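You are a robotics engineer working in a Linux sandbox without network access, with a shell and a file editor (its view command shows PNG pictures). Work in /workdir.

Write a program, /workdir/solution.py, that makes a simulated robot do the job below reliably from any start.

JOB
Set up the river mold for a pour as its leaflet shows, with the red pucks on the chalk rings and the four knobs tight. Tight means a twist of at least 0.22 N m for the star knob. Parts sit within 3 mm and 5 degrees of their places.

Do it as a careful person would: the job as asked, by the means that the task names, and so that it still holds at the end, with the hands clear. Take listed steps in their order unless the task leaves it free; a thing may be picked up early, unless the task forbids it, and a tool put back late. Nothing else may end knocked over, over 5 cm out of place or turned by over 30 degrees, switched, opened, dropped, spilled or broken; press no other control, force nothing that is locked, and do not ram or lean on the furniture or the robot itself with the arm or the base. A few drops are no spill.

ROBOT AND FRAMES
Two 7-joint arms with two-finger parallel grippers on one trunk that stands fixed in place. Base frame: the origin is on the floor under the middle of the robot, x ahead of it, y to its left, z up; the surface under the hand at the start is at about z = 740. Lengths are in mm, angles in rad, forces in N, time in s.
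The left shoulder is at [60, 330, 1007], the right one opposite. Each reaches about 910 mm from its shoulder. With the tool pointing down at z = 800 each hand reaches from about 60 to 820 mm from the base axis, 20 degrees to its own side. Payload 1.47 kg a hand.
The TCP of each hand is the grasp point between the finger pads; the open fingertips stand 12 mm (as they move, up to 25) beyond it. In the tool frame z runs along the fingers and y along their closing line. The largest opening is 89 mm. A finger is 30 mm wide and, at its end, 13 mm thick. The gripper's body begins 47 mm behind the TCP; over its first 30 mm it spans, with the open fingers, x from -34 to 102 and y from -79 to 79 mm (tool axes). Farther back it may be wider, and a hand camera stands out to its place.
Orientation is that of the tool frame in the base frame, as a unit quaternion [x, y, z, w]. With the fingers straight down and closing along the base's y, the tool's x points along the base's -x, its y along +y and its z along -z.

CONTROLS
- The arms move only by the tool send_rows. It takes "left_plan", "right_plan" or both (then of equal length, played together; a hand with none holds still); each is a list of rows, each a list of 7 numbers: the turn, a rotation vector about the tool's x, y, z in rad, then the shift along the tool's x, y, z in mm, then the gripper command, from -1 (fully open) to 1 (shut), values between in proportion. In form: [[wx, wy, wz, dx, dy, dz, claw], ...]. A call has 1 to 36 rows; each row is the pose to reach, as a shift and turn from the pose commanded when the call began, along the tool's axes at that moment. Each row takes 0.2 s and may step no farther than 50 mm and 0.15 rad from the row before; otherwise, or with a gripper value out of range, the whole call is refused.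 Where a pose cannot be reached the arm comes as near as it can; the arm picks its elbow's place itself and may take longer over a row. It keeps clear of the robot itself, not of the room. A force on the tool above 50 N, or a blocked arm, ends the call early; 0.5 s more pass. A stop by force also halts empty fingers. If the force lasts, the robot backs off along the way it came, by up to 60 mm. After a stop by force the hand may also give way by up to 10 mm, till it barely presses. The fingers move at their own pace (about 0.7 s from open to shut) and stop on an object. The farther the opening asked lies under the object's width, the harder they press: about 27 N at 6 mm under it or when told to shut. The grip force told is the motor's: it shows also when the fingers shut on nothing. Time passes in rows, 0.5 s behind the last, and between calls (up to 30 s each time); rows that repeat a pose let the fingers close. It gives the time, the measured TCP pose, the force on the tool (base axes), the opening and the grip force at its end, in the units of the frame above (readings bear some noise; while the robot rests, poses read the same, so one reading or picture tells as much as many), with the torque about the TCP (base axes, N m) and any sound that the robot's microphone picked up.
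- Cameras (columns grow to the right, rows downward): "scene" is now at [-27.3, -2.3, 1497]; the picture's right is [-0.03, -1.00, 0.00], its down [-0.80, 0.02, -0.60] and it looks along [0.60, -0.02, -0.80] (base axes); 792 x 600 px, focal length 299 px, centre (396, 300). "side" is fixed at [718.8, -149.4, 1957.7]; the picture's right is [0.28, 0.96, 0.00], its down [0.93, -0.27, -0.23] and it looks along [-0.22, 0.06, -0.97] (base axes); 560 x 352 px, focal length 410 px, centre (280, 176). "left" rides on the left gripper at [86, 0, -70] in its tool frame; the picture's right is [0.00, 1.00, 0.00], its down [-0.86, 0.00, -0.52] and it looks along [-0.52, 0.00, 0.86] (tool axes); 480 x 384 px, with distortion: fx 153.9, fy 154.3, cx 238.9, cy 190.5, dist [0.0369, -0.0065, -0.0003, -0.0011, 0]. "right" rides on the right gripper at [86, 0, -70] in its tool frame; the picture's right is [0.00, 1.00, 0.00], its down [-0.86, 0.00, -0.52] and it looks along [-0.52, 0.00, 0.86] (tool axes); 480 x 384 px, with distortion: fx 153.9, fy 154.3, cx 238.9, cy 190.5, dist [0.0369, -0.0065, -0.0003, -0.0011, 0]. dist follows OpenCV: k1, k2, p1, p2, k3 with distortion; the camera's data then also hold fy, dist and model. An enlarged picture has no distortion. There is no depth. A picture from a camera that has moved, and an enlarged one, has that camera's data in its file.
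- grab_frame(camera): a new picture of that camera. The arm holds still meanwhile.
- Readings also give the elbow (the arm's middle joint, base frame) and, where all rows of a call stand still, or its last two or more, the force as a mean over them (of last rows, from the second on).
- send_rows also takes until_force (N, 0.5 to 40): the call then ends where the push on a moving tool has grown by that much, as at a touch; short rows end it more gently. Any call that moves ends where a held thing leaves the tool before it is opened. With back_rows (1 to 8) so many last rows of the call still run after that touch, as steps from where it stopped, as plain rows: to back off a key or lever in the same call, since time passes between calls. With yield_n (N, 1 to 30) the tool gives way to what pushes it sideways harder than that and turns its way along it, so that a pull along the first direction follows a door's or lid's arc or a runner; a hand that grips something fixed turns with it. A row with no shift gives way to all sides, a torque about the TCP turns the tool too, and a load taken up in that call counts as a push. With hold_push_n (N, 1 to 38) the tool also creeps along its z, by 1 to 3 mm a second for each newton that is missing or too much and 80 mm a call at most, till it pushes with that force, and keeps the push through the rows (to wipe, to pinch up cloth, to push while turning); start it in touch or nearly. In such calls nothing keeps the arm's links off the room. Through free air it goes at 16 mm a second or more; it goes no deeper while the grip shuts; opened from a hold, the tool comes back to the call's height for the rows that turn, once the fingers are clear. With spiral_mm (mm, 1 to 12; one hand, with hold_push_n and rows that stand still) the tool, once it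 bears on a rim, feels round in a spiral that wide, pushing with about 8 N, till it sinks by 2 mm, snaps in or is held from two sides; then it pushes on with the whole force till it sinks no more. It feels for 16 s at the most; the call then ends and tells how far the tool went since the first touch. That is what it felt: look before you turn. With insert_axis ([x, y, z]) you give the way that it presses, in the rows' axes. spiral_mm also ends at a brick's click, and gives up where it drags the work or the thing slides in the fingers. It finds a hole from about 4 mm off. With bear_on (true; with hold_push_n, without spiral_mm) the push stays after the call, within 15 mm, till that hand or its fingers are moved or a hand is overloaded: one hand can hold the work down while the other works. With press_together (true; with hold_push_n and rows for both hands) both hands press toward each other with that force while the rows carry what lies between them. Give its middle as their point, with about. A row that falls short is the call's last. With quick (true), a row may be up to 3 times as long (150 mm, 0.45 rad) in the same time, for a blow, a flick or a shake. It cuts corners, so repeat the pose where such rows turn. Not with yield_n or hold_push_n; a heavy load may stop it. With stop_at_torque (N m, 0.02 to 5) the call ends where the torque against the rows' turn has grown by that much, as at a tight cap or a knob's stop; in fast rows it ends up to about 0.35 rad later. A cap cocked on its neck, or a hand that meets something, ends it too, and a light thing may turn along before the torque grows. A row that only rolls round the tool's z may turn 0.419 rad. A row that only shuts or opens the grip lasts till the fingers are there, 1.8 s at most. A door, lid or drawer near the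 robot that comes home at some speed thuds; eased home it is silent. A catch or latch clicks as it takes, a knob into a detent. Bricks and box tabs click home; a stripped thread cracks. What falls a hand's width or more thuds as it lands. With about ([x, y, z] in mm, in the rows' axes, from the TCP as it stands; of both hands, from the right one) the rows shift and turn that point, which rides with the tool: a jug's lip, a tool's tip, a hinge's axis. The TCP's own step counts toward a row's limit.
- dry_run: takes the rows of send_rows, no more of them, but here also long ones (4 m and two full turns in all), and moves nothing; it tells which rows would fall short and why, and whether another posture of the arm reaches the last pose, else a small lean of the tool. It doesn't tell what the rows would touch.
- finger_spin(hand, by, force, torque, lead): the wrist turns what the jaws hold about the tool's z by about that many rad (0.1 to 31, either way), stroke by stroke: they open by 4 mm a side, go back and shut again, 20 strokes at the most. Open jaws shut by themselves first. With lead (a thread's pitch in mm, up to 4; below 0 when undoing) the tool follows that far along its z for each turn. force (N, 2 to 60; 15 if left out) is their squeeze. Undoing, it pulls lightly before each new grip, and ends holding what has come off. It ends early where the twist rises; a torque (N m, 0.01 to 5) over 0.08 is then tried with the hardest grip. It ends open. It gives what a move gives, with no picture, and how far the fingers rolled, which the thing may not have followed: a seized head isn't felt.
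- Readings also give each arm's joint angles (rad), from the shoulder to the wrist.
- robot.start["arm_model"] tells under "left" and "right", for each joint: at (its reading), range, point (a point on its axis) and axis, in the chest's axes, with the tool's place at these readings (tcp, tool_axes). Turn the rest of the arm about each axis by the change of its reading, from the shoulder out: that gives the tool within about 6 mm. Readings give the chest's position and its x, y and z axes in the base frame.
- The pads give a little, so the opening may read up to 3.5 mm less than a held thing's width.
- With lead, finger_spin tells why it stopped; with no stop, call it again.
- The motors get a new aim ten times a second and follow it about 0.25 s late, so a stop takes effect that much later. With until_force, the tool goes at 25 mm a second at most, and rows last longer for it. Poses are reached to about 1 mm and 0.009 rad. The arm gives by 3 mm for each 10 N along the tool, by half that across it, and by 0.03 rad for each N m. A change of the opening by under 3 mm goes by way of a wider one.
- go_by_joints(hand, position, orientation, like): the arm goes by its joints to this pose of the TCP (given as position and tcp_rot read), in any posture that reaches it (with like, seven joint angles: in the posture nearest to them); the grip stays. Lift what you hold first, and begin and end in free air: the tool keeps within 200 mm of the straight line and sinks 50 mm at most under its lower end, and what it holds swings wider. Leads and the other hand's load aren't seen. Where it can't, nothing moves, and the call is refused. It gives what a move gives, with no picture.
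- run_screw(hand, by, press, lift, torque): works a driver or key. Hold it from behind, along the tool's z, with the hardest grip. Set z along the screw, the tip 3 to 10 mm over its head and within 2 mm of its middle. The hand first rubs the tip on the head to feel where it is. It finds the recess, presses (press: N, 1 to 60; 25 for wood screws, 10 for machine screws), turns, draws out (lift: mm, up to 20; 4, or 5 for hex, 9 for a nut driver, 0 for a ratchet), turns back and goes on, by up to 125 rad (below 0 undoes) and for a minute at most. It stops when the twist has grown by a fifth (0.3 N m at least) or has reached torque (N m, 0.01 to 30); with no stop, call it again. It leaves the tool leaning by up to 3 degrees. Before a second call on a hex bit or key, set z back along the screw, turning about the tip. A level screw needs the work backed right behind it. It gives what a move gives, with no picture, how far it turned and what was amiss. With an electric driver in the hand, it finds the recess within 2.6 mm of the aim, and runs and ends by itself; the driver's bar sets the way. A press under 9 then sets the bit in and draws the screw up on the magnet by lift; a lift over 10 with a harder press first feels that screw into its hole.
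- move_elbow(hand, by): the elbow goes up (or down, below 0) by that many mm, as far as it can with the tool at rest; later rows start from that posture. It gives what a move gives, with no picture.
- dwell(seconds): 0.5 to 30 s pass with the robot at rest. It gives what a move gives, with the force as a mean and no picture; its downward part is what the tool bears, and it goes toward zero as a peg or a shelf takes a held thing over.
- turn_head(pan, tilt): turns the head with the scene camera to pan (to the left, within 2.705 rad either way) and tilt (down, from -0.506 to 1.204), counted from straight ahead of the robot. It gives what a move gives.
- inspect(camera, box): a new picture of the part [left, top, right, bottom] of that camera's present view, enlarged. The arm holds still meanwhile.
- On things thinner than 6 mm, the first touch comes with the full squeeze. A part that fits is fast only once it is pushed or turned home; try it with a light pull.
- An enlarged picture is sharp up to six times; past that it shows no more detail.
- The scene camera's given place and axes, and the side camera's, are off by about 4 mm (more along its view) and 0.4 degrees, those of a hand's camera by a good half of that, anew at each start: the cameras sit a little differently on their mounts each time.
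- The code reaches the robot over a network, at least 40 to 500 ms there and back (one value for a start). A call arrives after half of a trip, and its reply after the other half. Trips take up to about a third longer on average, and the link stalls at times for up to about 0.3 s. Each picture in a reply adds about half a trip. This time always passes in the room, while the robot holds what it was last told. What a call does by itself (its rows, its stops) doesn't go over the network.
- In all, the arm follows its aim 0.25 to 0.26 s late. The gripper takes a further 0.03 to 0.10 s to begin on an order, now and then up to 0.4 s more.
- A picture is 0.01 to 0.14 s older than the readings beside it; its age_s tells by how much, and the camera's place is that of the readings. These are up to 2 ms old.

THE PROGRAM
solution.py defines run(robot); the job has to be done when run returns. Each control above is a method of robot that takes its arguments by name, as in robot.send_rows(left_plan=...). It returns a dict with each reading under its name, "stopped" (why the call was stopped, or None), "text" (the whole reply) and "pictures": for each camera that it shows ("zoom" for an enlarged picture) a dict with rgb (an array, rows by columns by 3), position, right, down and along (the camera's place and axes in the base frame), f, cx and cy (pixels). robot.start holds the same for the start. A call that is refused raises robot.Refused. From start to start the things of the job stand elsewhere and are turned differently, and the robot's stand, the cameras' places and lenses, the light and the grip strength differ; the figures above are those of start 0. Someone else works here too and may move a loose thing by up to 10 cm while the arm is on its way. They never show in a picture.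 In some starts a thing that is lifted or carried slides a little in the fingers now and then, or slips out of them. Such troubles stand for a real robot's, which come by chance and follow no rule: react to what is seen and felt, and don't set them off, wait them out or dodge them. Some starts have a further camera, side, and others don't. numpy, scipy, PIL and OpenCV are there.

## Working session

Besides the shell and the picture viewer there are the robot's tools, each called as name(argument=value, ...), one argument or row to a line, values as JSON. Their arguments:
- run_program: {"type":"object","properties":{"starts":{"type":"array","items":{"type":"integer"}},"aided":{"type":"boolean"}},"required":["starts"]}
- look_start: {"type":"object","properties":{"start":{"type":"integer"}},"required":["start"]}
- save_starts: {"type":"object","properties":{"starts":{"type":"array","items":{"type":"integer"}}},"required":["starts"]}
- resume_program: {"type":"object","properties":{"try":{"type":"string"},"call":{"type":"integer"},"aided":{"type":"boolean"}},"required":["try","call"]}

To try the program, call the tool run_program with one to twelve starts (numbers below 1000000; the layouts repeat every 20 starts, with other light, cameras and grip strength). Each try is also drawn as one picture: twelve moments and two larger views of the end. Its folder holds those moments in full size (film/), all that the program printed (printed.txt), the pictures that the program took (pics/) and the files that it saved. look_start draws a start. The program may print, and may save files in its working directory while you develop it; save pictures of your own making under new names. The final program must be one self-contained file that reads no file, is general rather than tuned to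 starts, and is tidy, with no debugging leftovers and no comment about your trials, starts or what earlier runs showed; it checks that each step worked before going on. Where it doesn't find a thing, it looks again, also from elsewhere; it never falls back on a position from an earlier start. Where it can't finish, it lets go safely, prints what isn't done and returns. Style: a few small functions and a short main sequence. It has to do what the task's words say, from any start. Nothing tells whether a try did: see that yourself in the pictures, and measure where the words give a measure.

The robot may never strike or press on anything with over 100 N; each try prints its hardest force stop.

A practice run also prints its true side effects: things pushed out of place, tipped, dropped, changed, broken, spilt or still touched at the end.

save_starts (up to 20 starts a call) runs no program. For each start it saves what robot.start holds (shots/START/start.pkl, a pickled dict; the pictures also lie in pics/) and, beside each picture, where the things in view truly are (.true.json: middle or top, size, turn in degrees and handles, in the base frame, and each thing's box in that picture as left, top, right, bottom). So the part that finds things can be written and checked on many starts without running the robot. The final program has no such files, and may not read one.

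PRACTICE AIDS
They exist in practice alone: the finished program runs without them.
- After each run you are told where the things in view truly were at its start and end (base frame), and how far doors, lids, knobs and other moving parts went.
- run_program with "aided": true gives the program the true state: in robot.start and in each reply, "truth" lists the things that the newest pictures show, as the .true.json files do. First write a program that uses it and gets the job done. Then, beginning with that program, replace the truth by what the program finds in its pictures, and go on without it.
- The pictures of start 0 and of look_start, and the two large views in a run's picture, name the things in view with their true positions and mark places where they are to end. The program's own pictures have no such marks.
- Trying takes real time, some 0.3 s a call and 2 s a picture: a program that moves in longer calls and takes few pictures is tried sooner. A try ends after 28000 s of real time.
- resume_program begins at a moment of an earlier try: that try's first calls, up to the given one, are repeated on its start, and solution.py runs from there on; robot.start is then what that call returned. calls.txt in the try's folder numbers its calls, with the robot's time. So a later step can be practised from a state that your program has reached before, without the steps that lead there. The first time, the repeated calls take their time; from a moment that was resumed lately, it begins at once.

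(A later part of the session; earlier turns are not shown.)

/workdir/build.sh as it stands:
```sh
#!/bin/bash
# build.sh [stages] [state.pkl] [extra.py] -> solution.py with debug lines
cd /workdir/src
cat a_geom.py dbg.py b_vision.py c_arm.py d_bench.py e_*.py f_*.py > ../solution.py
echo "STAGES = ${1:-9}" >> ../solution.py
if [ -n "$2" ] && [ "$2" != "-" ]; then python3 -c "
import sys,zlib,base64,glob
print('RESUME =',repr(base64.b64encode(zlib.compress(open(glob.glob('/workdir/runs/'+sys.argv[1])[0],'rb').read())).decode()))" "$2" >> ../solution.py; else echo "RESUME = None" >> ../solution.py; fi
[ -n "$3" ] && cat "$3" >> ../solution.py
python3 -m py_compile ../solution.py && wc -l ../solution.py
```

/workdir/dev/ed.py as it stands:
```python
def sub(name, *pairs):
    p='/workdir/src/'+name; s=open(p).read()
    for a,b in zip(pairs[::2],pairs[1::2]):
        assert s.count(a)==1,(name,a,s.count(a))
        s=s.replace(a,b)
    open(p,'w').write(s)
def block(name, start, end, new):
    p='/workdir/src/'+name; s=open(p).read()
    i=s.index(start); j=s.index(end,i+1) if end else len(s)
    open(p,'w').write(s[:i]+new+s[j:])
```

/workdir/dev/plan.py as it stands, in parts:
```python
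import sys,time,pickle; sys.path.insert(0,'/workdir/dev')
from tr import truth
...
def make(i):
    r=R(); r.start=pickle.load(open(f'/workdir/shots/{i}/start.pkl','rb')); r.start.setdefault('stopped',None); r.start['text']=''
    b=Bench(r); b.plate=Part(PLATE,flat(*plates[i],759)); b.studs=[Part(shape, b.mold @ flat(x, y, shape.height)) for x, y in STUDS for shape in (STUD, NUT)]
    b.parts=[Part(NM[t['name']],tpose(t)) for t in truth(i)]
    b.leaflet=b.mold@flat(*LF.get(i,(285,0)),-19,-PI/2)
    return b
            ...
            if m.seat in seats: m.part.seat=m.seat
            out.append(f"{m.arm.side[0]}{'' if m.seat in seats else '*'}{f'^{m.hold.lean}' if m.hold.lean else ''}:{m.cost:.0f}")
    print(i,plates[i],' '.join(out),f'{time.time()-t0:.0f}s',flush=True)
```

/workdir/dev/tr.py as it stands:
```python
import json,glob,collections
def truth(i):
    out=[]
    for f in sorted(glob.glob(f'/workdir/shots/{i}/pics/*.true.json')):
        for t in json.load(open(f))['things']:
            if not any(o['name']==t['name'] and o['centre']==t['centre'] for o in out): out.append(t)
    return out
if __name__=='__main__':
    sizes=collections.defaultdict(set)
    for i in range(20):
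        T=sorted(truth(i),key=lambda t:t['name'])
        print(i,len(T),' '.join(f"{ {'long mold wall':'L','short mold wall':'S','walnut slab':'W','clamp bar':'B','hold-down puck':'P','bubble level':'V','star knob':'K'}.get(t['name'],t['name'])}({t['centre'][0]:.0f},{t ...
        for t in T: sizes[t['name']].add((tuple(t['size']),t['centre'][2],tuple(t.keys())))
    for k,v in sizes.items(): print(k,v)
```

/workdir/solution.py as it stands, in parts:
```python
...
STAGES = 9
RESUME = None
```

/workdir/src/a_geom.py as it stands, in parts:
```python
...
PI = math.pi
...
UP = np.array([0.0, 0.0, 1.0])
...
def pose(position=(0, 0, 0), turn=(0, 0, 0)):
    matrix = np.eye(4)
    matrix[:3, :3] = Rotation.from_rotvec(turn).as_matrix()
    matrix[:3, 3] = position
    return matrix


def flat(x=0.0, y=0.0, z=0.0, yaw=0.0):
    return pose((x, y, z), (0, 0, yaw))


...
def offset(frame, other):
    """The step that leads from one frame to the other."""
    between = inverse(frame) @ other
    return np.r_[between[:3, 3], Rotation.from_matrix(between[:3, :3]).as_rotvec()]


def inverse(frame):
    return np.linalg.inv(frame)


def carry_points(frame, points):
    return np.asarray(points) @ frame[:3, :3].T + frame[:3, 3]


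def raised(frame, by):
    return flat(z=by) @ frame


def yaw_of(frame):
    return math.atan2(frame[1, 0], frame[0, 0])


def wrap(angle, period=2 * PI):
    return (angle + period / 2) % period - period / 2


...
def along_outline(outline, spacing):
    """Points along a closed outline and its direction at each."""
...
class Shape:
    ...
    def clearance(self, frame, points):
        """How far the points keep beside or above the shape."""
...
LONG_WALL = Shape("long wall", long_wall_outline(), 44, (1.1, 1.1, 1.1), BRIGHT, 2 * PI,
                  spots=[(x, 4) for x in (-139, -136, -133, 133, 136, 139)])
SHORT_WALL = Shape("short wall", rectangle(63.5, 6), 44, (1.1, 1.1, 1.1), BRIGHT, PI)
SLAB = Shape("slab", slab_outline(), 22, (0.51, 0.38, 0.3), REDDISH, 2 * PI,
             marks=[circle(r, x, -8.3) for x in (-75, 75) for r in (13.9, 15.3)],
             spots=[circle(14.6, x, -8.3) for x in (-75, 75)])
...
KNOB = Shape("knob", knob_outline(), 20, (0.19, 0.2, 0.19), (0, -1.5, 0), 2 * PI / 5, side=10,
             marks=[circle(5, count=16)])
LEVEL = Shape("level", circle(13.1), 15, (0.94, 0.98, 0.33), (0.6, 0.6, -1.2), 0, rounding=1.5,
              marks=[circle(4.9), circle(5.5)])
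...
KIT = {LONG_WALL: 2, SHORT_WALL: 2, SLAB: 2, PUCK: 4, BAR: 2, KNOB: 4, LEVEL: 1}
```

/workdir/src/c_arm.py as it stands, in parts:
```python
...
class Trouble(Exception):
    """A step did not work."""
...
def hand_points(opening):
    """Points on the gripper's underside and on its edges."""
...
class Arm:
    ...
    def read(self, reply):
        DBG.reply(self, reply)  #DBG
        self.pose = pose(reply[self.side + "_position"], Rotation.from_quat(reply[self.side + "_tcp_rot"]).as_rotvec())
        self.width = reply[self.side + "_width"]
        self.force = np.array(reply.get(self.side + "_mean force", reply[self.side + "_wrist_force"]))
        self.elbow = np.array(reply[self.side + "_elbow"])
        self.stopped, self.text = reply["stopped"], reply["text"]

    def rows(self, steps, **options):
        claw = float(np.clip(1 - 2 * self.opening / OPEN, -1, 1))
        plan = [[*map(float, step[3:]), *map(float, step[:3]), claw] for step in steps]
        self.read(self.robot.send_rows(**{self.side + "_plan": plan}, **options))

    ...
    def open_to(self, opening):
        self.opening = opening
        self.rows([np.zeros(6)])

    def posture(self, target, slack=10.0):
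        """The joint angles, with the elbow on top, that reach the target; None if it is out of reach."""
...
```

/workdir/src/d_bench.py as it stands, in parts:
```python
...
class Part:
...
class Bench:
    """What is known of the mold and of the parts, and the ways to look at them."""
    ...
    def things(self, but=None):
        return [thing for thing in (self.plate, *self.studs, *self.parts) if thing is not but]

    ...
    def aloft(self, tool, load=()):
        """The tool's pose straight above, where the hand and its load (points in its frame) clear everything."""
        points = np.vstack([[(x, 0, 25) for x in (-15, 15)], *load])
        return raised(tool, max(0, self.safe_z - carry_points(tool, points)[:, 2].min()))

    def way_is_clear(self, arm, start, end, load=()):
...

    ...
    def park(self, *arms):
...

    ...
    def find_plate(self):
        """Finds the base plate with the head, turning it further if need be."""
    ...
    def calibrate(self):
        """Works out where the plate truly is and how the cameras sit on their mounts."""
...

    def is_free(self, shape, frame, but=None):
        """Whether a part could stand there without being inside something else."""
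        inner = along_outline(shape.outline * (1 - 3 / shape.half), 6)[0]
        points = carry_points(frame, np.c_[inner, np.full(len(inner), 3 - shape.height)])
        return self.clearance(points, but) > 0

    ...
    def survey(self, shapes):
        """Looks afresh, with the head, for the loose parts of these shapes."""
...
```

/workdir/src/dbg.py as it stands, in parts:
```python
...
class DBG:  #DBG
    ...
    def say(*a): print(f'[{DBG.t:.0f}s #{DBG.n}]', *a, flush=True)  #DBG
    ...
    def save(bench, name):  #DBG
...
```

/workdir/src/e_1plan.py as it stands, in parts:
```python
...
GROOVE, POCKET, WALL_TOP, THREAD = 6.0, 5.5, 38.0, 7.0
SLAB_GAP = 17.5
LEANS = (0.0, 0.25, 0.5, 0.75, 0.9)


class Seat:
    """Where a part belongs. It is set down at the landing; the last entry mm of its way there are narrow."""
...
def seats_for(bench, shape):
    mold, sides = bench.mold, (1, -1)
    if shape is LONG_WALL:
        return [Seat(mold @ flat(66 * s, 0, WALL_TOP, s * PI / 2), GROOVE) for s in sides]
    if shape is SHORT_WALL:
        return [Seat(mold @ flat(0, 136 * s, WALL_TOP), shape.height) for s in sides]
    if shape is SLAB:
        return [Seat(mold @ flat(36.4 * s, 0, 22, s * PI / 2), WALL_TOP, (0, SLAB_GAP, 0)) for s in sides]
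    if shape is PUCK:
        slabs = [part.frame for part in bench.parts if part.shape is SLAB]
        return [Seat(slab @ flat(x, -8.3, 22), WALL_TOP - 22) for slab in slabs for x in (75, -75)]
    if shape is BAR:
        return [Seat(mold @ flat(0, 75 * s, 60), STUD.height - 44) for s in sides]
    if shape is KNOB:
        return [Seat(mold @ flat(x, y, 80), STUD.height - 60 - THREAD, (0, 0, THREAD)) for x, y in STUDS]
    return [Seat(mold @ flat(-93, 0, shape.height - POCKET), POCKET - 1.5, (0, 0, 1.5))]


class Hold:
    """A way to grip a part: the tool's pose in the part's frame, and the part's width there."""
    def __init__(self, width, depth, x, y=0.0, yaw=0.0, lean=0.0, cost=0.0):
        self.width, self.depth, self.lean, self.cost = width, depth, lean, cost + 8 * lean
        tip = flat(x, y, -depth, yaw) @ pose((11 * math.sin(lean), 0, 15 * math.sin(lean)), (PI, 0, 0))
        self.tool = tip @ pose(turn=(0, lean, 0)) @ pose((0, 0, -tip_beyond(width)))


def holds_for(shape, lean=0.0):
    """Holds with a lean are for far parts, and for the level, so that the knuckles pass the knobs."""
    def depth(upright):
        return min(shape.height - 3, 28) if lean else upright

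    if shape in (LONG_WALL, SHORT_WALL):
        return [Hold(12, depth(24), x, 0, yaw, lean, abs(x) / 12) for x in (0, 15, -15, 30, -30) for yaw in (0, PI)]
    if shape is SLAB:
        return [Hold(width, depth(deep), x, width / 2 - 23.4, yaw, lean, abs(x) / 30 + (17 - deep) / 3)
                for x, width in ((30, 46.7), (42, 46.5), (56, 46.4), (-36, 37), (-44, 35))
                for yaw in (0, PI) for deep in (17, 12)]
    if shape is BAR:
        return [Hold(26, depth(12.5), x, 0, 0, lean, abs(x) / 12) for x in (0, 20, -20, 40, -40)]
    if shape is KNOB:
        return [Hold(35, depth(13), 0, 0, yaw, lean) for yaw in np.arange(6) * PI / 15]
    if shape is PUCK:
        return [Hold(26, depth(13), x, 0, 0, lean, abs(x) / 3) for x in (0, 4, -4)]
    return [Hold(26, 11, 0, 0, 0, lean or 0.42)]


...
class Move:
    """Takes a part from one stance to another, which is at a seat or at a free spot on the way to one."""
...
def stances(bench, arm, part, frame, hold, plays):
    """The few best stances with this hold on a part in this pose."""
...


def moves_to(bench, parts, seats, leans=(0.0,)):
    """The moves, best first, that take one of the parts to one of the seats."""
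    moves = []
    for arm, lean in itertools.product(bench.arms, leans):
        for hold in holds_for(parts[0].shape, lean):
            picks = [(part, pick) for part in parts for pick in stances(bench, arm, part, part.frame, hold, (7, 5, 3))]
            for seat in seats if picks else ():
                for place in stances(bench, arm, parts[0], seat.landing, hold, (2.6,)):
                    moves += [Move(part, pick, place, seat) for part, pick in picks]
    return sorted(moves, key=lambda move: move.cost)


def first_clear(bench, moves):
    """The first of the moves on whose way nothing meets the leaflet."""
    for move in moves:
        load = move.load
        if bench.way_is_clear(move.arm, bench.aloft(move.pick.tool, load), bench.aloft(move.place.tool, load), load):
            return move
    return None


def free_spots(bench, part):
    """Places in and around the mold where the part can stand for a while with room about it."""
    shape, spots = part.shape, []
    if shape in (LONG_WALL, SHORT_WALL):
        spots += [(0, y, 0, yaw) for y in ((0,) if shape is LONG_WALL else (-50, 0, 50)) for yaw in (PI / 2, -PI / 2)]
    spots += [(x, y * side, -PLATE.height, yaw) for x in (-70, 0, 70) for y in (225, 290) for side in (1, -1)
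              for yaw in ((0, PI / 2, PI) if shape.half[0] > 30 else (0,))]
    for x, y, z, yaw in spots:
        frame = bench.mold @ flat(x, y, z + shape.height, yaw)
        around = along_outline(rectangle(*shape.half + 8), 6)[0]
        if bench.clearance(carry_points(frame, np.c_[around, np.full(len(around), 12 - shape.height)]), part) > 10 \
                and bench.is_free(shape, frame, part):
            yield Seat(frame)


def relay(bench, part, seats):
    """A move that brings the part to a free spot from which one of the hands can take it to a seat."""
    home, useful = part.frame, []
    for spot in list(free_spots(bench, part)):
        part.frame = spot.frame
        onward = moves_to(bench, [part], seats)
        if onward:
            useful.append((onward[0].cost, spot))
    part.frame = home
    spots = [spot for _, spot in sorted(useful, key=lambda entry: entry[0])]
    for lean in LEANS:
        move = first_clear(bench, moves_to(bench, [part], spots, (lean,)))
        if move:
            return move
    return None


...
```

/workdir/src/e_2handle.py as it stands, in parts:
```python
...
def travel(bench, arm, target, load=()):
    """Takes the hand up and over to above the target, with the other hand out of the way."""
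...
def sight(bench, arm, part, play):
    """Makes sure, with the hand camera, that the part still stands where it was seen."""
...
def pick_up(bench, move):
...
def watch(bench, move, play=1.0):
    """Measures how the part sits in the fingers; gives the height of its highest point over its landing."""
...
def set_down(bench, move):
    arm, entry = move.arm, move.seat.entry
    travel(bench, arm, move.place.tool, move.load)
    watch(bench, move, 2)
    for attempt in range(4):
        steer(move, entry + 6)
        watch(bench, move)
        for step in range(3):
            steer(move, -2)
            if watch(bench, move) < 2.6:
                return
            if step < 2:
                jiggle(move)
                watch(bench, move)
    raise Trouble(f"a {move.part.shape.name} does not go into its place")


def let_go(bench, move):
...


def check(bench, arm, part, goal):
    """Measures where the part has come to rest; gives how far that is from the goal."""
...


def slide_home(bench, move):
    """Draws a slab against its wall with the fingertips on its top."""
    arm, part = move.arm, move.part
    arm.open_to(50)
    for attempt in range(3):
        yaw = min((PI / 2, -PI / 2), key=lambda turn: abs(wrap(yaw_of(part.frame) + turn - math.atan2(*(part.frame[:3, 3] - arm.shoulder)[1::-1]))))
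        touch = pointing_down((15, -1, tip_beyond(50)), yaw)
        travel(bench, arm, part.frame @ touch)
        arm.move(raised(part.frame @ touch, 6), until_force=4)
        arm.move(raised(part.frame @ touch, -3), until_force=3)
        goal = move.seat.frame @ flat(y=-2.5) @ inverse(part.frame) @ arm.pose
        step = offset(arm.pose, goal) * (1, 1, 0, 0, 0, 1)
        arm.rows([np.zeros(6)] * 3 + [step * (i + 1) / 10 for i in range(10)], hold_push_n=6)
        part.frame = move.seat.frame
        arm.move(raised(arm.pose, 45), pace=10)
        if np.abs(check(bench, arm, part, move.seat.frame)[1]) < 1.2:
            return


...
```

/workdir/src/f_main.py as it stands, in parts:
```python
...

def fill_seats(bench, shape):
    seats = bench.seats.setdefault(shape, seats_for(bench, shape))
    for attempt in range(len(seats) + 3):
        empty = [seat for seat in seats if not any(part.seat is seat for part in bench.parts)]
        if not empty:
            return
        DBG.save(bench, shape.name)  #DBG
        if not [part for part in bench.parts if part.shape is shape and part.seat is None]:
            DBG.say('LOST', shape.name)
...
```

```bash
cd /workdir; cat > /tmp/e.py <<'EOF'
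import sys; sys.path.insert(0,'/workdir/dev')
from ed import *
sub('e_1plan.py',
 '''        tip = flat(x, y, -depth, yaw) @ pose((11 * math.sin(lean), 0, 15 * math.sin(lean)), (PI, 0, 0))
''','''        ahead = min(20 * math.sin(lean), 15 * math.cos(lean) - 5)
        tip = flat(x, y, -depth, yaw) @ pose((ahead, 0, 15 * math.sin(lean)), (PI, 0, 0))
''',
 '''    return [Hold(26, 11, 0, 0, 0, lean or 0.42)]
''','''    return [Hold(26, 9.6, 0, 0, 0, lean or 0.42)]


def touches_for(shape):
    """Holds that only bear on the part's top, to drag it."""
    return [Hold(50 * (shape.half[0] > 30), 0, 0, 0, yaw) for yaw in (PI / 2, -PI / 2)]
''',
 '''def moves_to(bench, parts, seats, leans=(0.0,)):
    """The moves, best first, that take one of the parts to one of the seats."""
    moves = []
    for arm, lean in itertools.product(bench.arms, leans):
        for hold in holds_for(parts[0].shape, lean):
            picks = [(part, pick) for part in parts for pick in stances(bench, arm, part, part.frame, hold, (7, 5, 3))]
            for seat in seats if picks else ():
                for place in stances(bench, arm, parts[0], seat.landing, hold, (2.6,)):
                    moves += [Move(part, pick, place, seat) for part, pick in picks]
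    return sorted(moves, key=lambda move: move.cost)
''','''def moves_to(bench, parts, seats, holds):
    """The moves, best first, that take one of the parts to one of the seats."""
    moves = []
    for arm, hold in itertools.product(bench.arms, holds):
        picks = [(part, pick) for part in parts for pick in stances(bench, arm, part, part.frame, hold, (7, 5, 3))]
        for seat in seats if picks else ():
            for place in stances(bench, arm, parts[0], seat.landing, hold, (2.6,)):
                moves += [Move(part, pick, place, seat) for part, pick in picks
                          if hold.depth or abs(wrap(yaw_of(pick.frame) - yaw_of(place.frame))) < 0.15]
    return sorted(moves, key=lambda move: move.cost)
''')
block('e_1plan.py','def relay(',None,'''def spots_beside(bench, part):
    """Places nearby to which the part can be dragged."""
    for angle in np.arange(8) * PI / 4:
        for distance in (8, 16, 24, 32, 40):
            frame = flat(distance * math.cos(angle), distance * math.sin(angle)) @ part.frame
            if not bench.is_free(part.shape, frame, part, -3):
                break
            if distance in (24, 40):
                yield Seat(frame)


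def useful(bench, part, spots, seats):
    """The spots, best first, from which the part can go on to one of the seats."""
    home, costs = part.frame, {}
    for spot in list(spots):
        part.frame = spot.frame
        onward = moves_to(bench, [part], seats, holds_for(part.shape))
        if onward:
            costs[spot] = onward[0].cost
    part.frame = home
    return sorted(costs, key=costs.get)


def detours(bench, part, seats):
    """Lists of moves, the plainest first, that bring the part to where a hand can take it to a seat."""
    spots = useful(bench, part, free_spots(bench, part), seats)
    yield moves_to(bench, [part], spots, holds_for(part.shape))
    if part.shape not in (LONG_WALL, SHORT_WALL):
        for spot in useful(bench, part, spots_beside(bench, part), seats + spots[:2]):
            yield moves_to(bench, [part], [spot], touches_for(part.shape))
    for lean in LEANS:
        yield moves_to(bench, [part], spots, holds_for(part.shape, lean))


def choose_move(bench, parts, seats):
    direct = moves_to(bench, parts, seats, holds_for(parts[0].shape))
    for moves in itertools.chain([direct], *[detours(bench, part, seats) for part in parts]):
        for move in moves:
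            load = move.load
            if bench.way_is_clear(move.arm, bench.aloft(move.pick.tool, load), bench.aloft(move.place.tool, load), load):
                return move
    raise Trouble(f"no hand finds a way to bring a {parts[0].shape.name} to its place")
''')
block('e_1plan.py','def first_clear(','def free_spots(','')
sub('e_1plan.py','LEANS = (0.0, 0.25,','LEANS = (0.25,',
 '''        slabs = [part.frame for part in bench.parts if part.shape is SLAB]''','''        slabs = [part.frame for part in bench.parts if part.shape is SLAB and part.seat]''')
sub('d_bench.py','''    def is_free(self, shape, frame, but=None):
        """Whether a part could stand there without being inside something else."""
        inner = along_outline(shape.outline * (1 - 3 / shape.half), 6)[0]
''','''    def is_free(self, shape, frame, but=None, overlap=3):
        """Whether a part could stand there without being deeper than the overlap inside something else."""
        inner = along_outline(shape.outline * (1 - overlap / shape.half), 6)[0]
''')
block('e_2handle.py','def slide_home(',None,'''def drag(bench, move, beyond=(0, 0)):
    """Draws a part along with the fingertips on its top."""
    arm, part, hold = move.arm, move.part, move.hold
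    part.frame = move.pick.frame
    travel(bench, arm, move.pick.tool)
    arm.open_to(hold.width)
    arm.move(raised(part.frame @ hold.tool, 25), until_force=4)
    sight(bench, arm, part, 2.0)
    arm.move(raised(part.frame @ hold.tool, -3), until_force=3)
    step = offset(arm.pose, flat(*beyond) @ move.place.frame @ inverse(part.frame) @ arm.pose) * (1, 1, 0, 0, 0, 1)
    arm.rows([np.zeros(6)] * 3 + [step * (i + 1) / 12 for i in range(12)], hold_push_n=6)
    part.frame = move.place.frame
    arm.move(raised(arm.pose, 45), pace=10)


def slide_home(bench, part, seat):
    """Draws a slab against its wall."""
    for attempt in range(3):
        for move in moves_to(bench, [part], [Seat(seat.frame)], touches_for(SLAB))[:1]:
            drag(bench, move, -2.5 * seat.frame[:2, 1])
            if (np.abs(check(bench, move.arm, part, seat.frame)[:2]) < (2, 1.2)).all():
                return
    raise Trouble("a slab does not come to lie against its wall")


def tighten(bench, move):
    arm = move.arm
    for attempt in range(6):
        arm.read(arm.robot.finger_spin(hand=arm.side, by=31, force=15, torque=TWIST, lead=1.25))
        DBG.say('spin', arm.pose[:3, 3], arm.stopped)  #DBG
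        if arm.stopped:
            break
    if "twist" not in (arm.stopped or ""):
        raise Trouble("a knob does not get tight")
    move.part.frame = move.seat.frame
''')
sub('e_1plan.py','SLAB_GAP = 17.5\n','SLAB_GAP = 17.5\nTWIST = 0.32\n')
block('f_main.py','def fill_seats(',None,'''def bring(bench, move, seats):
    part, final = move.part, move.seat in seats
    if not move.hold.depth:
        drag(bench, move)
        check(bench, move.arm, part, move.place.frame)
        return
    pick_up(bench, move)
    set_down(bench, move)
    if final and part.shape is KNOB:
        tighten(bench, move)
    let_go(bench, move)
    check(bench, move.arm, part, move.place.frame)
    if final and part.shape is SLAB:
        slide_home(bench, part, move.seat)
    if final:
        part.seat = move.seat


def fill_seats(bench, shape):
    seats = bench.seats.setdefault(shape, seats_for(bench, shape))
    for attempt in range(2 * len(seats) + 4):
        empty = [seat for seat in seats if not any(part.seat is seat for part in bench.parts)]
        if not empty:
            return
        DBG.save(bench, shape.name)  #DBG
        if not [part for part in bench.parts if part.shape is shape and part.seat is None]:
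            raise Trouble('LOST ' + shape.name)
        move = choose_move(bench, [part for part in bench.parts if part.shape is shape and part.seat is None], empty)
        DBG.say('MOVE' if move.hold.depth else 'MOVE drag', shape.name, move.arm.side, move.part.frame[:2, 3], '->', move.place.frame[:3, 3], round(move.cost, 1))  #DBG
        try:
            bring(bench, move, seats)
        except Trouble as trouble:
            DBG.say('TROUBLE', trouble)  #DBG
            move.arm.open_to(move.pick.opening)
            DBG.say('hand at', move.arm.pose[:3, 3])  #DBG
            bench.survey([shape])
            r = bench.robot.grab_frame(camera='scene')  #DBG
            for t in r.get('truth', []):  #DBG
                if shape.name.split()[-1] in t['name']: DBG.say('   TRUTH', t['name'], t['centre'], t['yaw'], 'tilt', t['tilt'])  #DBG


def run(robot):
    bench = Bench(robot) if not RESUME else DBG.load(robot, RESUME)
    if not RESUME:
        bench.find_plate()
        bench.calibrate()
        bench.survey(list(KIT))
    try:
        for shape in list(KIT)[:STAGES]:
            fill_seats(bench, shape)
    except Trouble as t:
        DBG.say('GIVE UP', t)
    DBG.save(bench, 'end')  #DBG
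    bench.park()
''')
EOF
python3 /tmp/e.py; ./build.sh; sed -i "s/{f'^{m.hold.lean}' if m.hold.lean else ''}/{f'^{m.hold.lean}' if m.hold.lean else ''}{'' if m.hold.depth else 'D'}/" dev/plan.py; (python3 dev/plan.py 0 1 2 3 4 5 6 7 8 9 & python3 dev/plan.py 10 11 12 13 14 15 16 17 18 19; wait)
```

```text
1196 ../solution.py
10 (515, -30) | l:3 l:3 | l:3 l:3 | r:6 r:6 | l:4 l:4 l:4 l:4 | r:3 r:3 | l:3 r:3 r:3 | FAIL(level [551. 299.]) 15s
0 (515, -80) | l:3 l:3 | l:3 l:3 | r:6 r:10 | l:4 l:4 r:4 l:4 | r:3 r:3 | r:3 r:3 l*^0.25:5 r:3 | FAIL(level [522. 363.]) 17s
1 (515, 20) | l:3 l:3 | l:3 l:3 | r:6 r:6 | l:4 l:4 l:4 l:5 | r:3 r:3 | r:3 l:3 l:3 | FAIL(level [593. 452.]) 8s
11 (465, 20) | l:3 l:3 | l:3 l:3 | r:6 r:6 | l:4 l:4 l:4 r:5 | r:3 r:3 | r:3 l:3 r:3 | FAIL(level [396. 440.]) 13s
12 (565, -80) | l:3 l:4 | r:3 l:3 | r:6 r:6 | l:4 l:4 l:5 l*^0.25:5 r:5 | r:3 r:3 | r:3 l:9 l*^0.25:5 l:3 | FAIL(level [508. 357.]) 17s
2 (465, -30) | l:3 l:3 | l:3 l:3 | r:6 r*D:3 r:6 | l:4 l:4 l:4 l:11 | r:3 r:3 | r:3 l:3 r:9 | FAIL(level [586. 178.]) 22s
3 (465, -80) | l:3 l:3 | l:3 l:3 | r:6 r:7 | r:4 l:4 l:4 l:4 | r:3 r:3 | l:3 r:3 r:3 | FAIL(level [567. 271.]) 17s
13 (465, -130) | l:3 l:3 | r:3 r:4 | r:6 r:6 | l:4 l:4 l:4 r:4 | r:3 r:3 | r:3 l:3 r*^0.75:12 r:3 | FAIL(level [528. 322.]) 24s
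4 (515, -30) | l:3 l:3 | l:3 l:3 | r:6 r:7 | l:4 l:4 l:4 r:4 | r:3 r:3 | r:3 r:3 l:3 | FAIL(level [425. 412.]) 16s
14 (515, -130) | l:3 r:3 | l:3 l*:3 r:3 | r:6 r:7 | r:4 r:4 l:4 r:5 | r:3 r:3 | r:3 r:3 r:9 | FAIL(level [577. 297.]) 18s
5 (465, -80) | l:3 l:5 | l:3 r:3 | r:6 r:10 | l:4 l:4 l:4 l:4 | r:3 r:3 | r:3 r:3 l:3 | FAIL(level [575. 381.]) 13s
15 (565, -180) | l:3 l*:3 r:3 | l:3 r:8 | r:6 r:6 | l:4 r:5 l:5 l*^0.75:9 r:4 | r:3 r:3 | r:3 r:3 r*^0.25:5 l:3 | FAIL(level [438. 183.]) 22s
6 (515, -180) | l:3 r:3 | l:3 l*:3 r:3 | r:6 r:7 | l:4 l:4 r:4 r:9 | r:3 r:3 | r:3 r:3 l*^0.75:10 r:3 | FAIL(level [585. 274.]) 20s
16 (465, -30) | l:3 l:3 | l:3 l:3 | r:6 r:6 | l:4 l:4 l:4 l:5 | r:3 r:3 | l:3 l:3 r:3 | FAIL(level [671. 103.]) 15s
17 (515, -130) | l:3 r:3 | l:3 r:3 | r:6 r:6 | l:4 l:4 l:4 r:5 | r:3 r:3 | r:3 r:3 r:9 | FAIL(level [396. 351.]) 10s
7 (565, -130) | l:3 r:5 | l:3 l*:6 r:3 | r:6 r*D:3 r:6 | r:4 l:4 l:4 l:5 | r:3 r:3 | r:3 r*^0.25:8 r:3 r*^0.25:5 r:3 | FAIL(level [672. 195.]) 21s
18 (465, -30) | l:3 l:6 | l:3 l:3 | r:6 r:6 | l:4 l:4 l:4 l:4 | r:3 r:3 | r:3 l:3 l:3 | FAIL(level [604. 417.]) 7s
8 (415, -30) | l:3 r:10 | l:3 l:5 | r:6 r:9 | r:4 l:4 l:4 l:5 | r:3 r:3 | l:3 l:3 r:3 | FAIL(level [514. 321.]) 14s
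19 (465, -30) | l:4 l:11 | l:3 l:3 | r:6 r:6 | l:4 l:4 l:4 l:4 | r:3 r:3 | r:3 l:3 l:3 | FAIL(level [514. 397.]) 11s
9 (565, -130) | l:3 r:3 | l:3 r:8 | r:6 r:6 | l:4 l:4 l:5 l*:3 r:5 | r:3 r:3 | l:3 r:3 r*^0.25:5 r:3 | FAIL(level [796. 134.]) 19s
```

```bash
cd /workdir; cat > /tmp/t.py <<'EOF'
import sys; sys.path.insert(0,'/workdir/dev')
from plan import *
b=make(3)
for shape in list(KIT)[:-1]:
    b.parts=[p for p in b.parts if p.shape is not shape]
    for s in seats_for(b,shape):
        p=Part(shape,s.frame); p.seat=s; b.parts.append(p)
lv=[p for p in b.parts if p.shape is LEVEL][0]
seat=seats_for(b,LEVEL)[0]
for lean in (0,0.2,0.3,0.42,0.5,0.6):
  h=Hold(26,9.6,0,0,0,lean)
  for yaw in (-0.17,0,0.17,PI/2,PI):
    tool=seat.landing@flat(yaw=yaw)@h.tool
    out=[]
    pts=carry_points(tool,hand_points(26+5.2))
    for t in b.things(lv):
        c=t.shape.clearance(t.frame,pts)
        if c<3: out.append(f'{t.shape.name}:{c:.1f}')
    print(lean,round(yaw,2),out,[a.posture(raised(tool,35),9) is not None for a in b.arms])
EOF
python3 /tmp/t.py
```

```text
0 -0.17 ['base plate:1.6', 'stud:0.6', 'long wall:1.4', 'knob:-7.7', 'knob:-5.8'] [True, True]
0 0 ['base plate:1.6', 'stud:1.0', 'stud:1.0', 'knob:-7.7', 'knob:-7.7'] [True, True]
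0 0.17 ['base plate:1.6', 'stud:0.6', 'long wall:1.4', 'knob:-5.0', 'knob:-7.7'] [True, True]
0 1.57 ['base plate:1.6', 'long wall:-4.4', 'knob:0.3'] [True, True]
0 3.14 ['base plate:1.6', 'stud:1.0', 'stud:1.0', 'knob:-7.7', 'knob:-7.7'] [True, True]
0.2 -0.17 ['base plate:1.6', 'stud:1.4', 'long wall:-2.3', 'knob:-6.1', 'knob:1.8'] [True, True]
0.2 0 ['base plate:1.6', 'long wall:2.4', 'knob:-4.8', 'knob:-4.8'] [True, True]
0.2 0.17 ['base plate:1.6', 'stud:1.4', 'long wall:-2.3', 'knob:-6.7'] [True, True]
0.2 1.57 ['base plate:1.6', 'long wall:-4.4'] [True, True]
0.2 3.14 ['base plate:1.6', 'stud:2.7', 'stud:2.7', 'long wall:1.7', 'knob:-5.6', 'knob:-5.9'] [True, True]
0.3 -0.17 ['base plate:1.6', 'stud:2.3', 'long wall:-3.7', 'knob:-6.3'] [True, True]
0.3 0 ['base plate:1.6', 'long wall:0.8', 'knob:-4.4', 'knob:-4.4'] [True, True]
0.3 0.17 ['base plate:1.6', 'stud:2.3', 'long wall:-3.7', 'knob:-6.4'] [True, True]
0.3 1.57 ['base plate:1.6', 'long wall:-4.4'] [True, True]
0.3 3.14 ['base plate:1.6', 'long wall:0.4', 'knob:-4.4', 'knob:-4.4'] [True, True]
0.42 -0.17 ['base plate:1.6', 'stud:2.6', 'long wall:-5.3', 'knob:-4.9'] [True, True]
0.42 0 ['base plate:1.6', 'long wall:-0.9', 'knob:0.9', 'knob:0.9'] [True, True]
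0.42 0.17 ['base plate:1.6', 'stud:2.6', 'long wall:-5.3', 'knob:-4.9'] [True, True]
0.42 1.57 ['base plate:1.6', 'long wall:-4.4', 'knob:-0.3'] [True, True]
0.42 3.14 ['base plate:1.6', 'long wall:-1.1', 'knob:-4.6', 'knob:-4.8'] [True, True]
0.5 -0.17 ['base plate:1.6', 'long wall:-4.8', 'knob:-3.0'] [True, True]
0.5 0 ['base plate:1.6', 'long wall:-0.5'] [True, True]
0.5 0.17 ['base plate:1.6', 'long wall:-4.8', 'knob:-4.4'] [True, True]
0.5 1.57 ['base plate:1.6', 'long wall:-4.4', 'knob:-2.8'] [True, True]
0.5 3.14 ['base plate:1.6', 'long wall:-3.2', 'knob:0.2', 'knob:0.2'] [True, True]
0.6 -0.17 ['base plate:1.6', 'long wall:-3.2', 'knob:1.0'] [True, True]
0.6 0 ['base plate:1.6', 'long wall:1.4'] [True, True]
0.6 0.17 ['base plate:1.6', 'long wall:-3.2', 'knob:2.0'] [True, True]
0.6 1.57 ['base plate:1.6', 'stud:1.1', 'long wall:-5.3', 'clamp bar:2.4', 'knob:-7.5'] [True, True]
0.6 3.14 ['base plate:1.6', 'long wall:-5.6'] [True, True]
```

```bash
cd /workdir; cat > /tmp/e.py <<'EOF'
import sys; sys.path.insert(0,'/workdir/dev')
from ed import *
sub('e_1plan.py',
 '''        ahead = min(20 * math.sin(lean), 15 * math.cos(lean) - 5)
        tip = flat(x, y, -depth, yaw) @ pose((ahead, 0, 15 * math.sin(lean)), (PI, 0, 0))
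''','''        tip = flat(x, y, -depth, yaw) @ pose((11 * math.sin(lean), 0, 15 * math.sin(lean)), (PI, 0, 0))
''','Hold(26, 9.6, 0, 0, 0, lean or 0.42)','Hold(26, 10.5, 0, 0, 0, lean or 0.43)','POCKET - 1.5, (0, 0, 1.5))','POCKET - 2.5, (0, 0, 2.5))')
sub('e_2handle.py','if watch(bench, move) < 2.6:','if watch(bench, move) < min(2.6, entry / 2 or 2.6):')
EOF
python3 /tmp/e.py; ./build.sh;  (python3 dev/plan.py 0 1 2 3 4 5 6 7 8 9 & python3 dev/plan.py 10 11 12 13 14 15 16 17 18 19; wait) | awk -F'|' '{print $1, $8}' | tr '\n' ';'
```

```text
1195 ../solution.py
10 (515, -30)   l^0.43:9 5s;0 (515, -80)   l^0.43:9 8s;11 (465, 20)   l^0.43:9 6s;1 (515, 20)   l^0.43:9 3s;12 (565, -80)   l^0.43:9 8s;2 (465, -30)   l^0.43:9 8s;3 (465, -80)   l^0.43:9 6s;13 (465, -130)   l^0.43:9 9s;4 (515, -30)   l^0.43:9 6s;14 (515, -130)   l^0.43:9 8s;5 (465, -80)   l^0.43:9 5s;6 (515, -180)   l^0.43:9 10s;15 (565, -180)   l^0.43:9 10s;16 (465, -30)   r^0.43:9 5s;17 (515, -130)   r^0.43:9 5s;7 (565, -130)   l^0.43:9 11s;18 (465, -30)   l^0.43:9 3s;8 (415, -30)   l^0.43:9 6s;19 (465, -30)   l^0.43:9 6s;9 (565, -130)   l^0.43:9 9s;
```

run_program(
  starts=[6,7,8,9,10,11,12,13,14,16,17,18],
  aided=true,
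)

```text
start 6: the program ran to its end; ended at 1452 s after 704 calls; force stops 1, the hardest at 50 N; side effects: none; picture: runs/014_start6/film.png
truly, at the start (base frame, mm): long mold wall middle [584.0, 48.0, 762.0], turned 1.0 degrees; short mold wall middle [422.0, 344.0, 762.0], turned 57.0 degrees; walnut slab middle [595.0, -390.0, 751.0], turned -10.0 degrees; clamp bar middle [499.0, -568.0, 748.0], turned -88.0 degrees; long mold wall middle [546.0, 93.0, 762.0], turned -4.0 degrees; short mold wall middle [721.0, 222.0, 762.0], turned -131.0 degrees; walnut slab middle [576.0, -496.0, 751.0], turned -176.0 degrees; clamp bar middle [508.0, -655.0, 748.0], turned 108.0 degrees; hold-down puck middle [618.0, 199.0, 751.0], turned 124.0 degrees; hold-down puck middle [401.0, 214.0, 751.0], turned 113.0 degrees; hold-down puck middle [489.0, 3.0, 751.0], turned -166.0 degrees; hold-down puck middle [548.0, 148.0, 751.0], turned 101.0 degrees; bubble level middle [585.0, 274.0, 747.0], turned -89.0 degrees; star knob middle [815.0, 79.0, 750.0], turned 60.0 degrees; star knob middle [687.0, -24.0, 750.0], turned 154.0 degrees; star knob middle [705.0, -89.0, 750.0], turned -121.0 degrees
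truly, at the end (base frame, mm): long mold wall middle [581.0, -180.0, 775.0], turned 90.0 degrees; short mold wall middle [516.0, -316.0, 775.0], turned 90.0 degrees; walnut slab middle [479.0, -181.0, 770.0], turned -90.0 degrees; clamp bar middle [516.0, -255.0, 811.0], turned -90.0 degrees; long mold wall middle [449.0, -180.0, 775.0], turned -90.0 degrees; short mold wall middle [515.0, -43.0, 775.0], turned -90.0 degrees; walnut slab middle [552.0, -180.0, 770.0], turned 90.0 degrees; clamp bar middle [514.0, -105.0, 811.0], turned 90.0 degrees; hold-down puck middle [560.0, -106.0, 792.0], turned 95.0 degrees; hold-down puck middle [472.0, -255.0, 792.0], turned 64.0 degrees; hold-down puck middle [561.0, -254.0, 792.0], turned -77.0 degrees; hold-down puck middle [471.0, -106.0, 792.0], turned 71.0 degrees; bubble level middle [422.0, -180.0, 761.0], turned -139.0 degrees; star knob middle [605.0, -255.0, 829.0], turned 67.0 degrees; star knob middle [425.0, -105.0, 829.0], turned 141.0 degrees; star knob middle [605.0, -105.0, 829.0], turned -150.0 degrees
 in row 1 (right hand): touch [-0.7, 0.0, 0.1] [-0.01, 0.07, -0.06]
[1220s #658] watch 0.52 0.52 moved [-0.3 -0.  -0.  -0.  -0.2  2.2] 215 off [-0.1  0.5 -0.   0.7  8.2  3.1]
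[1283s #662]    > right fingers rolled: 18.85 | strokes: 7 [0.1, -0.1, 0.2] [0.0, 0.0, 0.03]
[1283s #662] spin [ 604.4 -254.7  857.3] None
[1351s #663]    > right fingers rolled: 9.198 | strokes: 9 [0.4, 0.4, 0.9] [-0.02, 0.0, 0.0]
[1351s #663] spin [ 604.3 -254.4  854. ] None
[1408s #664]    > right fingers rolled: 10.14 | strokes: 6 | stopped: the twist at the wrist rose to the torque asked for [0.6, 0.1, 0.9] [0.02, -0.01, 0.02]
[1408s #664] spin [ 605.7 -254.8  855. ] the twist at the wrist rose to the torque asked for
[1411s #667] check 0.27 0.63 moved [  -0.2    0.2   -0.8    0.    -0.2 -394.8] 217 off [  -0.2    0.2   -7.8    0.    -0.2 -394.8] at [ 605.48 -254.13  838.22]
[1411s #667] SAVED level 669
[1411s #667] MOVE level left [585.39 274.02] -> [ 422.48 -179.8   771.  ] 9.2
[1422s #675] sight level 0.72 [0.4 0.3 0.  0.  0.  0. ] 218
[1427s #677] sight level 0.79 [-0.3 -0.9  0.   0.   0.   0. ] 219
[1429s #680] at grasp [ 1.  -0.9  0.9  1.9 -1.  -8.5]
[1430s #681] width 25.9
[1435s #685] watch 0.85 0.86 moved [-0.4  0.1  1.6 -0.  -0.1  0. ] 221 off [ -0.5   0.9 109.6  -1.2  -0.6  -0.4]
[1440s #689] watch 0.85 0.85 moved [ 0.3 -0.   0.4 -0.  -0.1  0. ] 223 off [-1.  -0.5  9.1  0.7  0.2 -1.7]
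[1442s #693]    > left stops so far: 1, the hardest at 50 N | stopped in row 1 (left hand): the force on the tool passed its limit at 50 N (the readings are from after the stop); the commanded pose is now the measured one [-0.4, -0.4, 0.0] [0.0, -0.01, 0.0]
[1442s #693] watch 0.84 0.87 moved [-0.3  0.  -0.3 -0.  -0.1 -0. ] 225 off [ 0.1  0.1  0.5 -0.7  0.5 -1.2]
[1444s #697]    > left stops so far: 1, the hardest at 50 N [0.8, 0.3, 0.5] [0.04, 0.0, -0.01]
[1445s #698]    > left stops so far: 1, the hardest at 50 N [-0.1, -0.8, -1.1] [0.02, 0.0, 0.0]
[1446s #699]    > left stops so far: 1, the hardest at 50 N [0.0, 0.7, -0.4] [0.0, -0.01, -0.01]
[1446s #699] check 0.88 0.92 moved [ 0.6  0.2  0.2 -0.   0.  -0. ] 227 off [ 0.7  0.2  0.7 -0.7  0.5 -1.2] at [ 423.19 -179.56  771.74]
[1446s #699] SAVED end 701
[1448s #703]    > left stops so far: 1, the hardest at 50 N [0.0, -0.2, 0.0] [0.0, 0.02, 0.02]
[1450s #704]    > left stops so far: 1, the hardest at 50 N [0.5, 0.7, 0.4] [-0.02, 0.01, 0.04]
[1452s #705]    > left stops so far: 1, the hardest at 50 N [1.1, -1.0, 0.3] [-0.02, 0.03, -0.05]

start 7: the program ran to its end; ended at 1257 s after 665 calls; force stops 0; side effects: none; picture: runs/014_start7/film.png
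truly, at the start (base frame, mm): long mold wall middle [598.0, 88.0, 762.0], turned -6.0 degrees; short mold wall middle [787.0, 238.0, 762.0], turned 69.0 degrees; walnut slab middle [555.0, -326.0, 751.0], turned 1.0 degrees; clamp bar middle [570.0, -498.0, 748.0], turned -105.0 degrees; long mold wall middle [605.0, 137.0, 762.0], turned 0.0 degrees; short mold wall middle [670.0, 378.0, 762.0], turned 57.0 degrees; walnut slab middle [568.0, -405.0, 751.0], turned -175.0 degrees; clamp bar middle [637.0, -587.0, 748.0], turned -94.0 degrees; hold-down puck middle [489.0, 214.0, 751.0], turned 32.0 degrees; hold-down puck middle [435.0, 180.0, 751.0], turned -169.0 degrees; hold-down puck middle [449.0, 273.0, 751.0], turned 154.0 degrees; hold-down puck middle [629.0, 283.0, 751.0], turned 80.0 degrees; bubble level middle [672.0, 195.0, 747.0], turned -113.0 degrees; star knob middle [711.0, -229.0, 750.0], turned 72.0 degrees; star knob middle [707.0, -3.0, 750.0], turned -95.0 degrees; star knob middle [750.0, -133.0, 750.0], turned -102.0 degrees
truly, at the end (base frame, mm): long mold wall middle [499.0, -130.0, 775.0], turned -90.0 degrees; short mold wall middle [565.0, -266.0, 775.0], turned 90.0 degrees; walnut slab middle [528.0, -129.0, 770.0], turned -90.0 degrees; clamp bar middle [566.0, -204.0, 811.0], turned -90.0 degrees; long mold wall middle [631.0, -130.0, 775.0], turned 90.0 degrees; short mold wall middle [565.0, 6.0, 775.0], turned 90.0 degrees; walnut slab middle [601.0, -130.0, 770.0], turned 90.0 degrees; clamp bar middle [565.0, -55.0, 811.0], turned -90.0 degrees; hold-down puck middle [610.0, -204.0, 792.0], turned -9.0 degrees; hold-down puck middle [522.0, -203.0, 792.0], turned 152.0 degrees; hold-down puck middle [519.0, -54.0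, 792.0], turned 124.0 degrees; hold-down puck middle [610.0, -55.0, 792.0], turned 49.0 degrees; bubble level middle [672.0, 195.0, 747.0], turned -113.0 degrees; star knob middle [711.0, -229.0, 750.0], turned 72.0 degrees; star knob middle [655.0, -55.0, 829.0], turned -149.0 degrees; star knob middle [475.0, -205.0, 829.0], turned -154.0 degrees
852.4] the twist at the wrist rose to the torque asked for
[1029s #601] check 0.25 0.54 moved [   0.     0.4   -0.5   -0.     0.  -436.6] 202 off [   0.     0.4   -7.5   -0.     0.  -436.6] at [ 475.42 -203.88  838.52]
[1029s #601] SAVED knob 603
[1029s #601] MOVE knob right [706.8   -2.41] -> [ 495.19 -354.31  760.  ] 9.3
[1036s #606] sight knob 0.62 [ 0.2 -0.5  0.   0.   0.   8.3] 203
[1042s #608] sight knob 0.63 [ -0.1   1.3   0.    0.    0.  -38.3] 204
[1044s #611] at grasp [ 1.3  1.1  0.  -6.   0.6  1. ]
[1046s #612] width 33.4
[1051s #615] watch 0.63 0.57 moved [-1.4 -2.2 -1.  -0.  -0.  34.4] 206 off [ -1.9  -1.2 123.    3.4  -3.2  38.2]
[1058s #619] watch 0.66 0.66 moved [ 0.   0.   0.  -0.  -0.1 -2.3] 208 off [ 1.8 -0.1  7.  -0.7  3.4 -3.5]
[1059s #623] watch 0.66 0.66 moved [-0.1 -0.  -0.1 -0.  -0.1 -1.8] 210 off [-0.9  0.9 -0.5  1.9  2.6 -5.7]
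[1064s #629] check 0.65 0.66 moved [ 0.2 -0.   0.5  0.1 -0.1  8. ] 212 off [-0.7  0.9 -0.   2.   2.5  2.2] at [ 495.8  -353.4   759.97]
[1064s #629] SAVED knob 631
[1064s #629] MOVE knob right [ 495.8 -353.4] -> [655.59 -54.52 846.  ] 2.7
[1068s #635] sight knob 0.7 [ 0.3 -0.4  0.  -3.   1.2 -2. ] 213
[1073s #637] sight knob 0.59 [ 0.1 -0.7  0.   0.   0.  -8.2] 214
[1076s #640] at grasp [-1.2  1.2  1.7  2.  -0.   4.7]
[1077s #641] width 34.9
[1083s #644] watch 0.68 0.68 moved [ 0.3  0.   0.6 -0.2 -0.2 20.6] 216 off [ 1.2 -0.5 37.6 -1.2 -2.1 21.8]
[1087s #648] watch 0.58 0.59 moved [ 0.1 -0.2  0.1 -0.1 -0.2  2.6] 218 off [-0.3  0.6 12.1 -2.3 -4.4 -1. ]
[1089s #652]    > right stopped in row 1 (right hand): touch [-4.2, -0.9, 1.8] [-0.01, 0.04, 0.01]
[1089s #652] watch 0.59 0.59 moved [-0.1 -0.1  0.6  0.1 -0.4  2.6] 220 off [-0.2  0.1 -0.3 -0.5  7.4  1.3]
[1152s #656]    > right fingers rolled: 18.151 | strokes: 7 [0.5, 0.1, -0.5] [0.0, 0.0, -0.02]
[1152s #656] spin [655.9 -54.5 855.6] None
[1214s #657]    > right fingers rolled: 15.708 | strokes: 6 [0.9, 1.4, 0.5] [0.01, 0.01, 0.02]
[1214s #657] spin [655.  -55.  851.3] None
[1249s #658]    > right fingers rolled: 4.084 | strokes: 4 | stopped: the twist at the wrist rose to the torque asked for [0.2, -0.3, 1.0] [-0.02, 0.0, -0.02]
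[1249s #658] spin [655.1 -54.3 850.5] the twist at the wrist rose to the torque asked for
[1252s #661] check 0.26 0.59 moved [   0.     0.1   -0.4   -0.1   -0.2 -388.3] 222 off [   0.     0.1   -7.4   -0.1   -0.2 -388.3] at [655.62 -54.4  838.63]
[1252s #661] SAVED knob 663
[1252s #661] GIVE UP LOST knob
[1252s #661] SAVED end 663

start 8: the program ran to its end; ended at 1386 s after 669 calls; force stops 0; side effects: none; picture: runs/014_start8/film.png
truly, at the start (base frame, mm): long mold wall middle [501.0, 161.0, 762.0], turned 0.0 degrees; short mold wall middle [299.0, 398.0, 762.0], turned 161.0 degrees; walnut slab middle [396.0, -230.0, 751.0], turned 3.0 degrees; clamp bar middle [460.0, -432.0, 748.0], turned -82.0 degrees; long mold wall middle [455.0, 237.0, 762.0], turned 0.0 degrees; short mold wall middle [655.0, 330.0, 762.0], turned -38.0 degrees; walnut slab middle [476.0, -354.0, 751.0], turned 177.0 degrees; clamp bar middle [409.0, -557.0, 748.0], turned -112.0 degrees; hold-down puck middle [290.0, 156.0, 751.0], turned 38.0 degrees; hold-down puck middle [363.0, 280.0, 751.0], turned -42.0 degrees; hold-down puck middle [533.0, 380.0, 751.0], turned -162.0 degrees; hold-down puck middle [383.0, 338.0, 751.0], turned -111.0 degrees; bubble level middle [514.0, 321.0, 747.0], turned -150.0 degrees; star knob middle [672.0, 217.0, 750.0], turned 48.0 degrees; star knob middle [622.0, -47.0, 750.0], turned -38.0 degrees; star knob middle [609.0, 72.0, 750.0], turned -68.0 degrees
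truly, at the end (base frame, mm): long mold wall middle [481.0, -30.0, 775.0], turned 90.0 degrees; short mold wall middle [416.0, 106.0, 775.0], turned 90.0 degrees; walnut slab middle [379.0, -29.0, 770.0], turned -90.0 degrees; clamp bar middle [414.0, 46.0, 811.0], turned -90.0 degrees; long mold wall middle [349.0, -30.0, 775.0], turned -90.0 degrees; short mold wall middle [416.0, -166.0, 775.0], turned -90.0 degrees; walnut slab middle [451.0, -29.0, 770.0], turned 90.0 degrees; clamp bar middle [415.0, -104.0, 811.0], turned -90.0 degrees; hold-down puck middle [370.0, 44.0, 792.0], turned 78.0 degrees; hold-down puck middle [460.0, 46.0, 792.0], turned -62.0 degrees; hold-down puck middle [369.0, -105.0, 792.0], turned 136.0 degrees; hold-down puck middle [460.0, -105.0, 792.0], turned -161.0 degrees; bubble level middle [322.0, -29.0, 761.0], turned 160.0 degrees; star knob middle [505.0, -105.0, 829.0], turned -6.0 degrees; star knob middle [325.0, 45.0, 829.0], turned -81.0 degrees; star knob middle [325.0, -105.0, 829.0], turned -83.0 degrees
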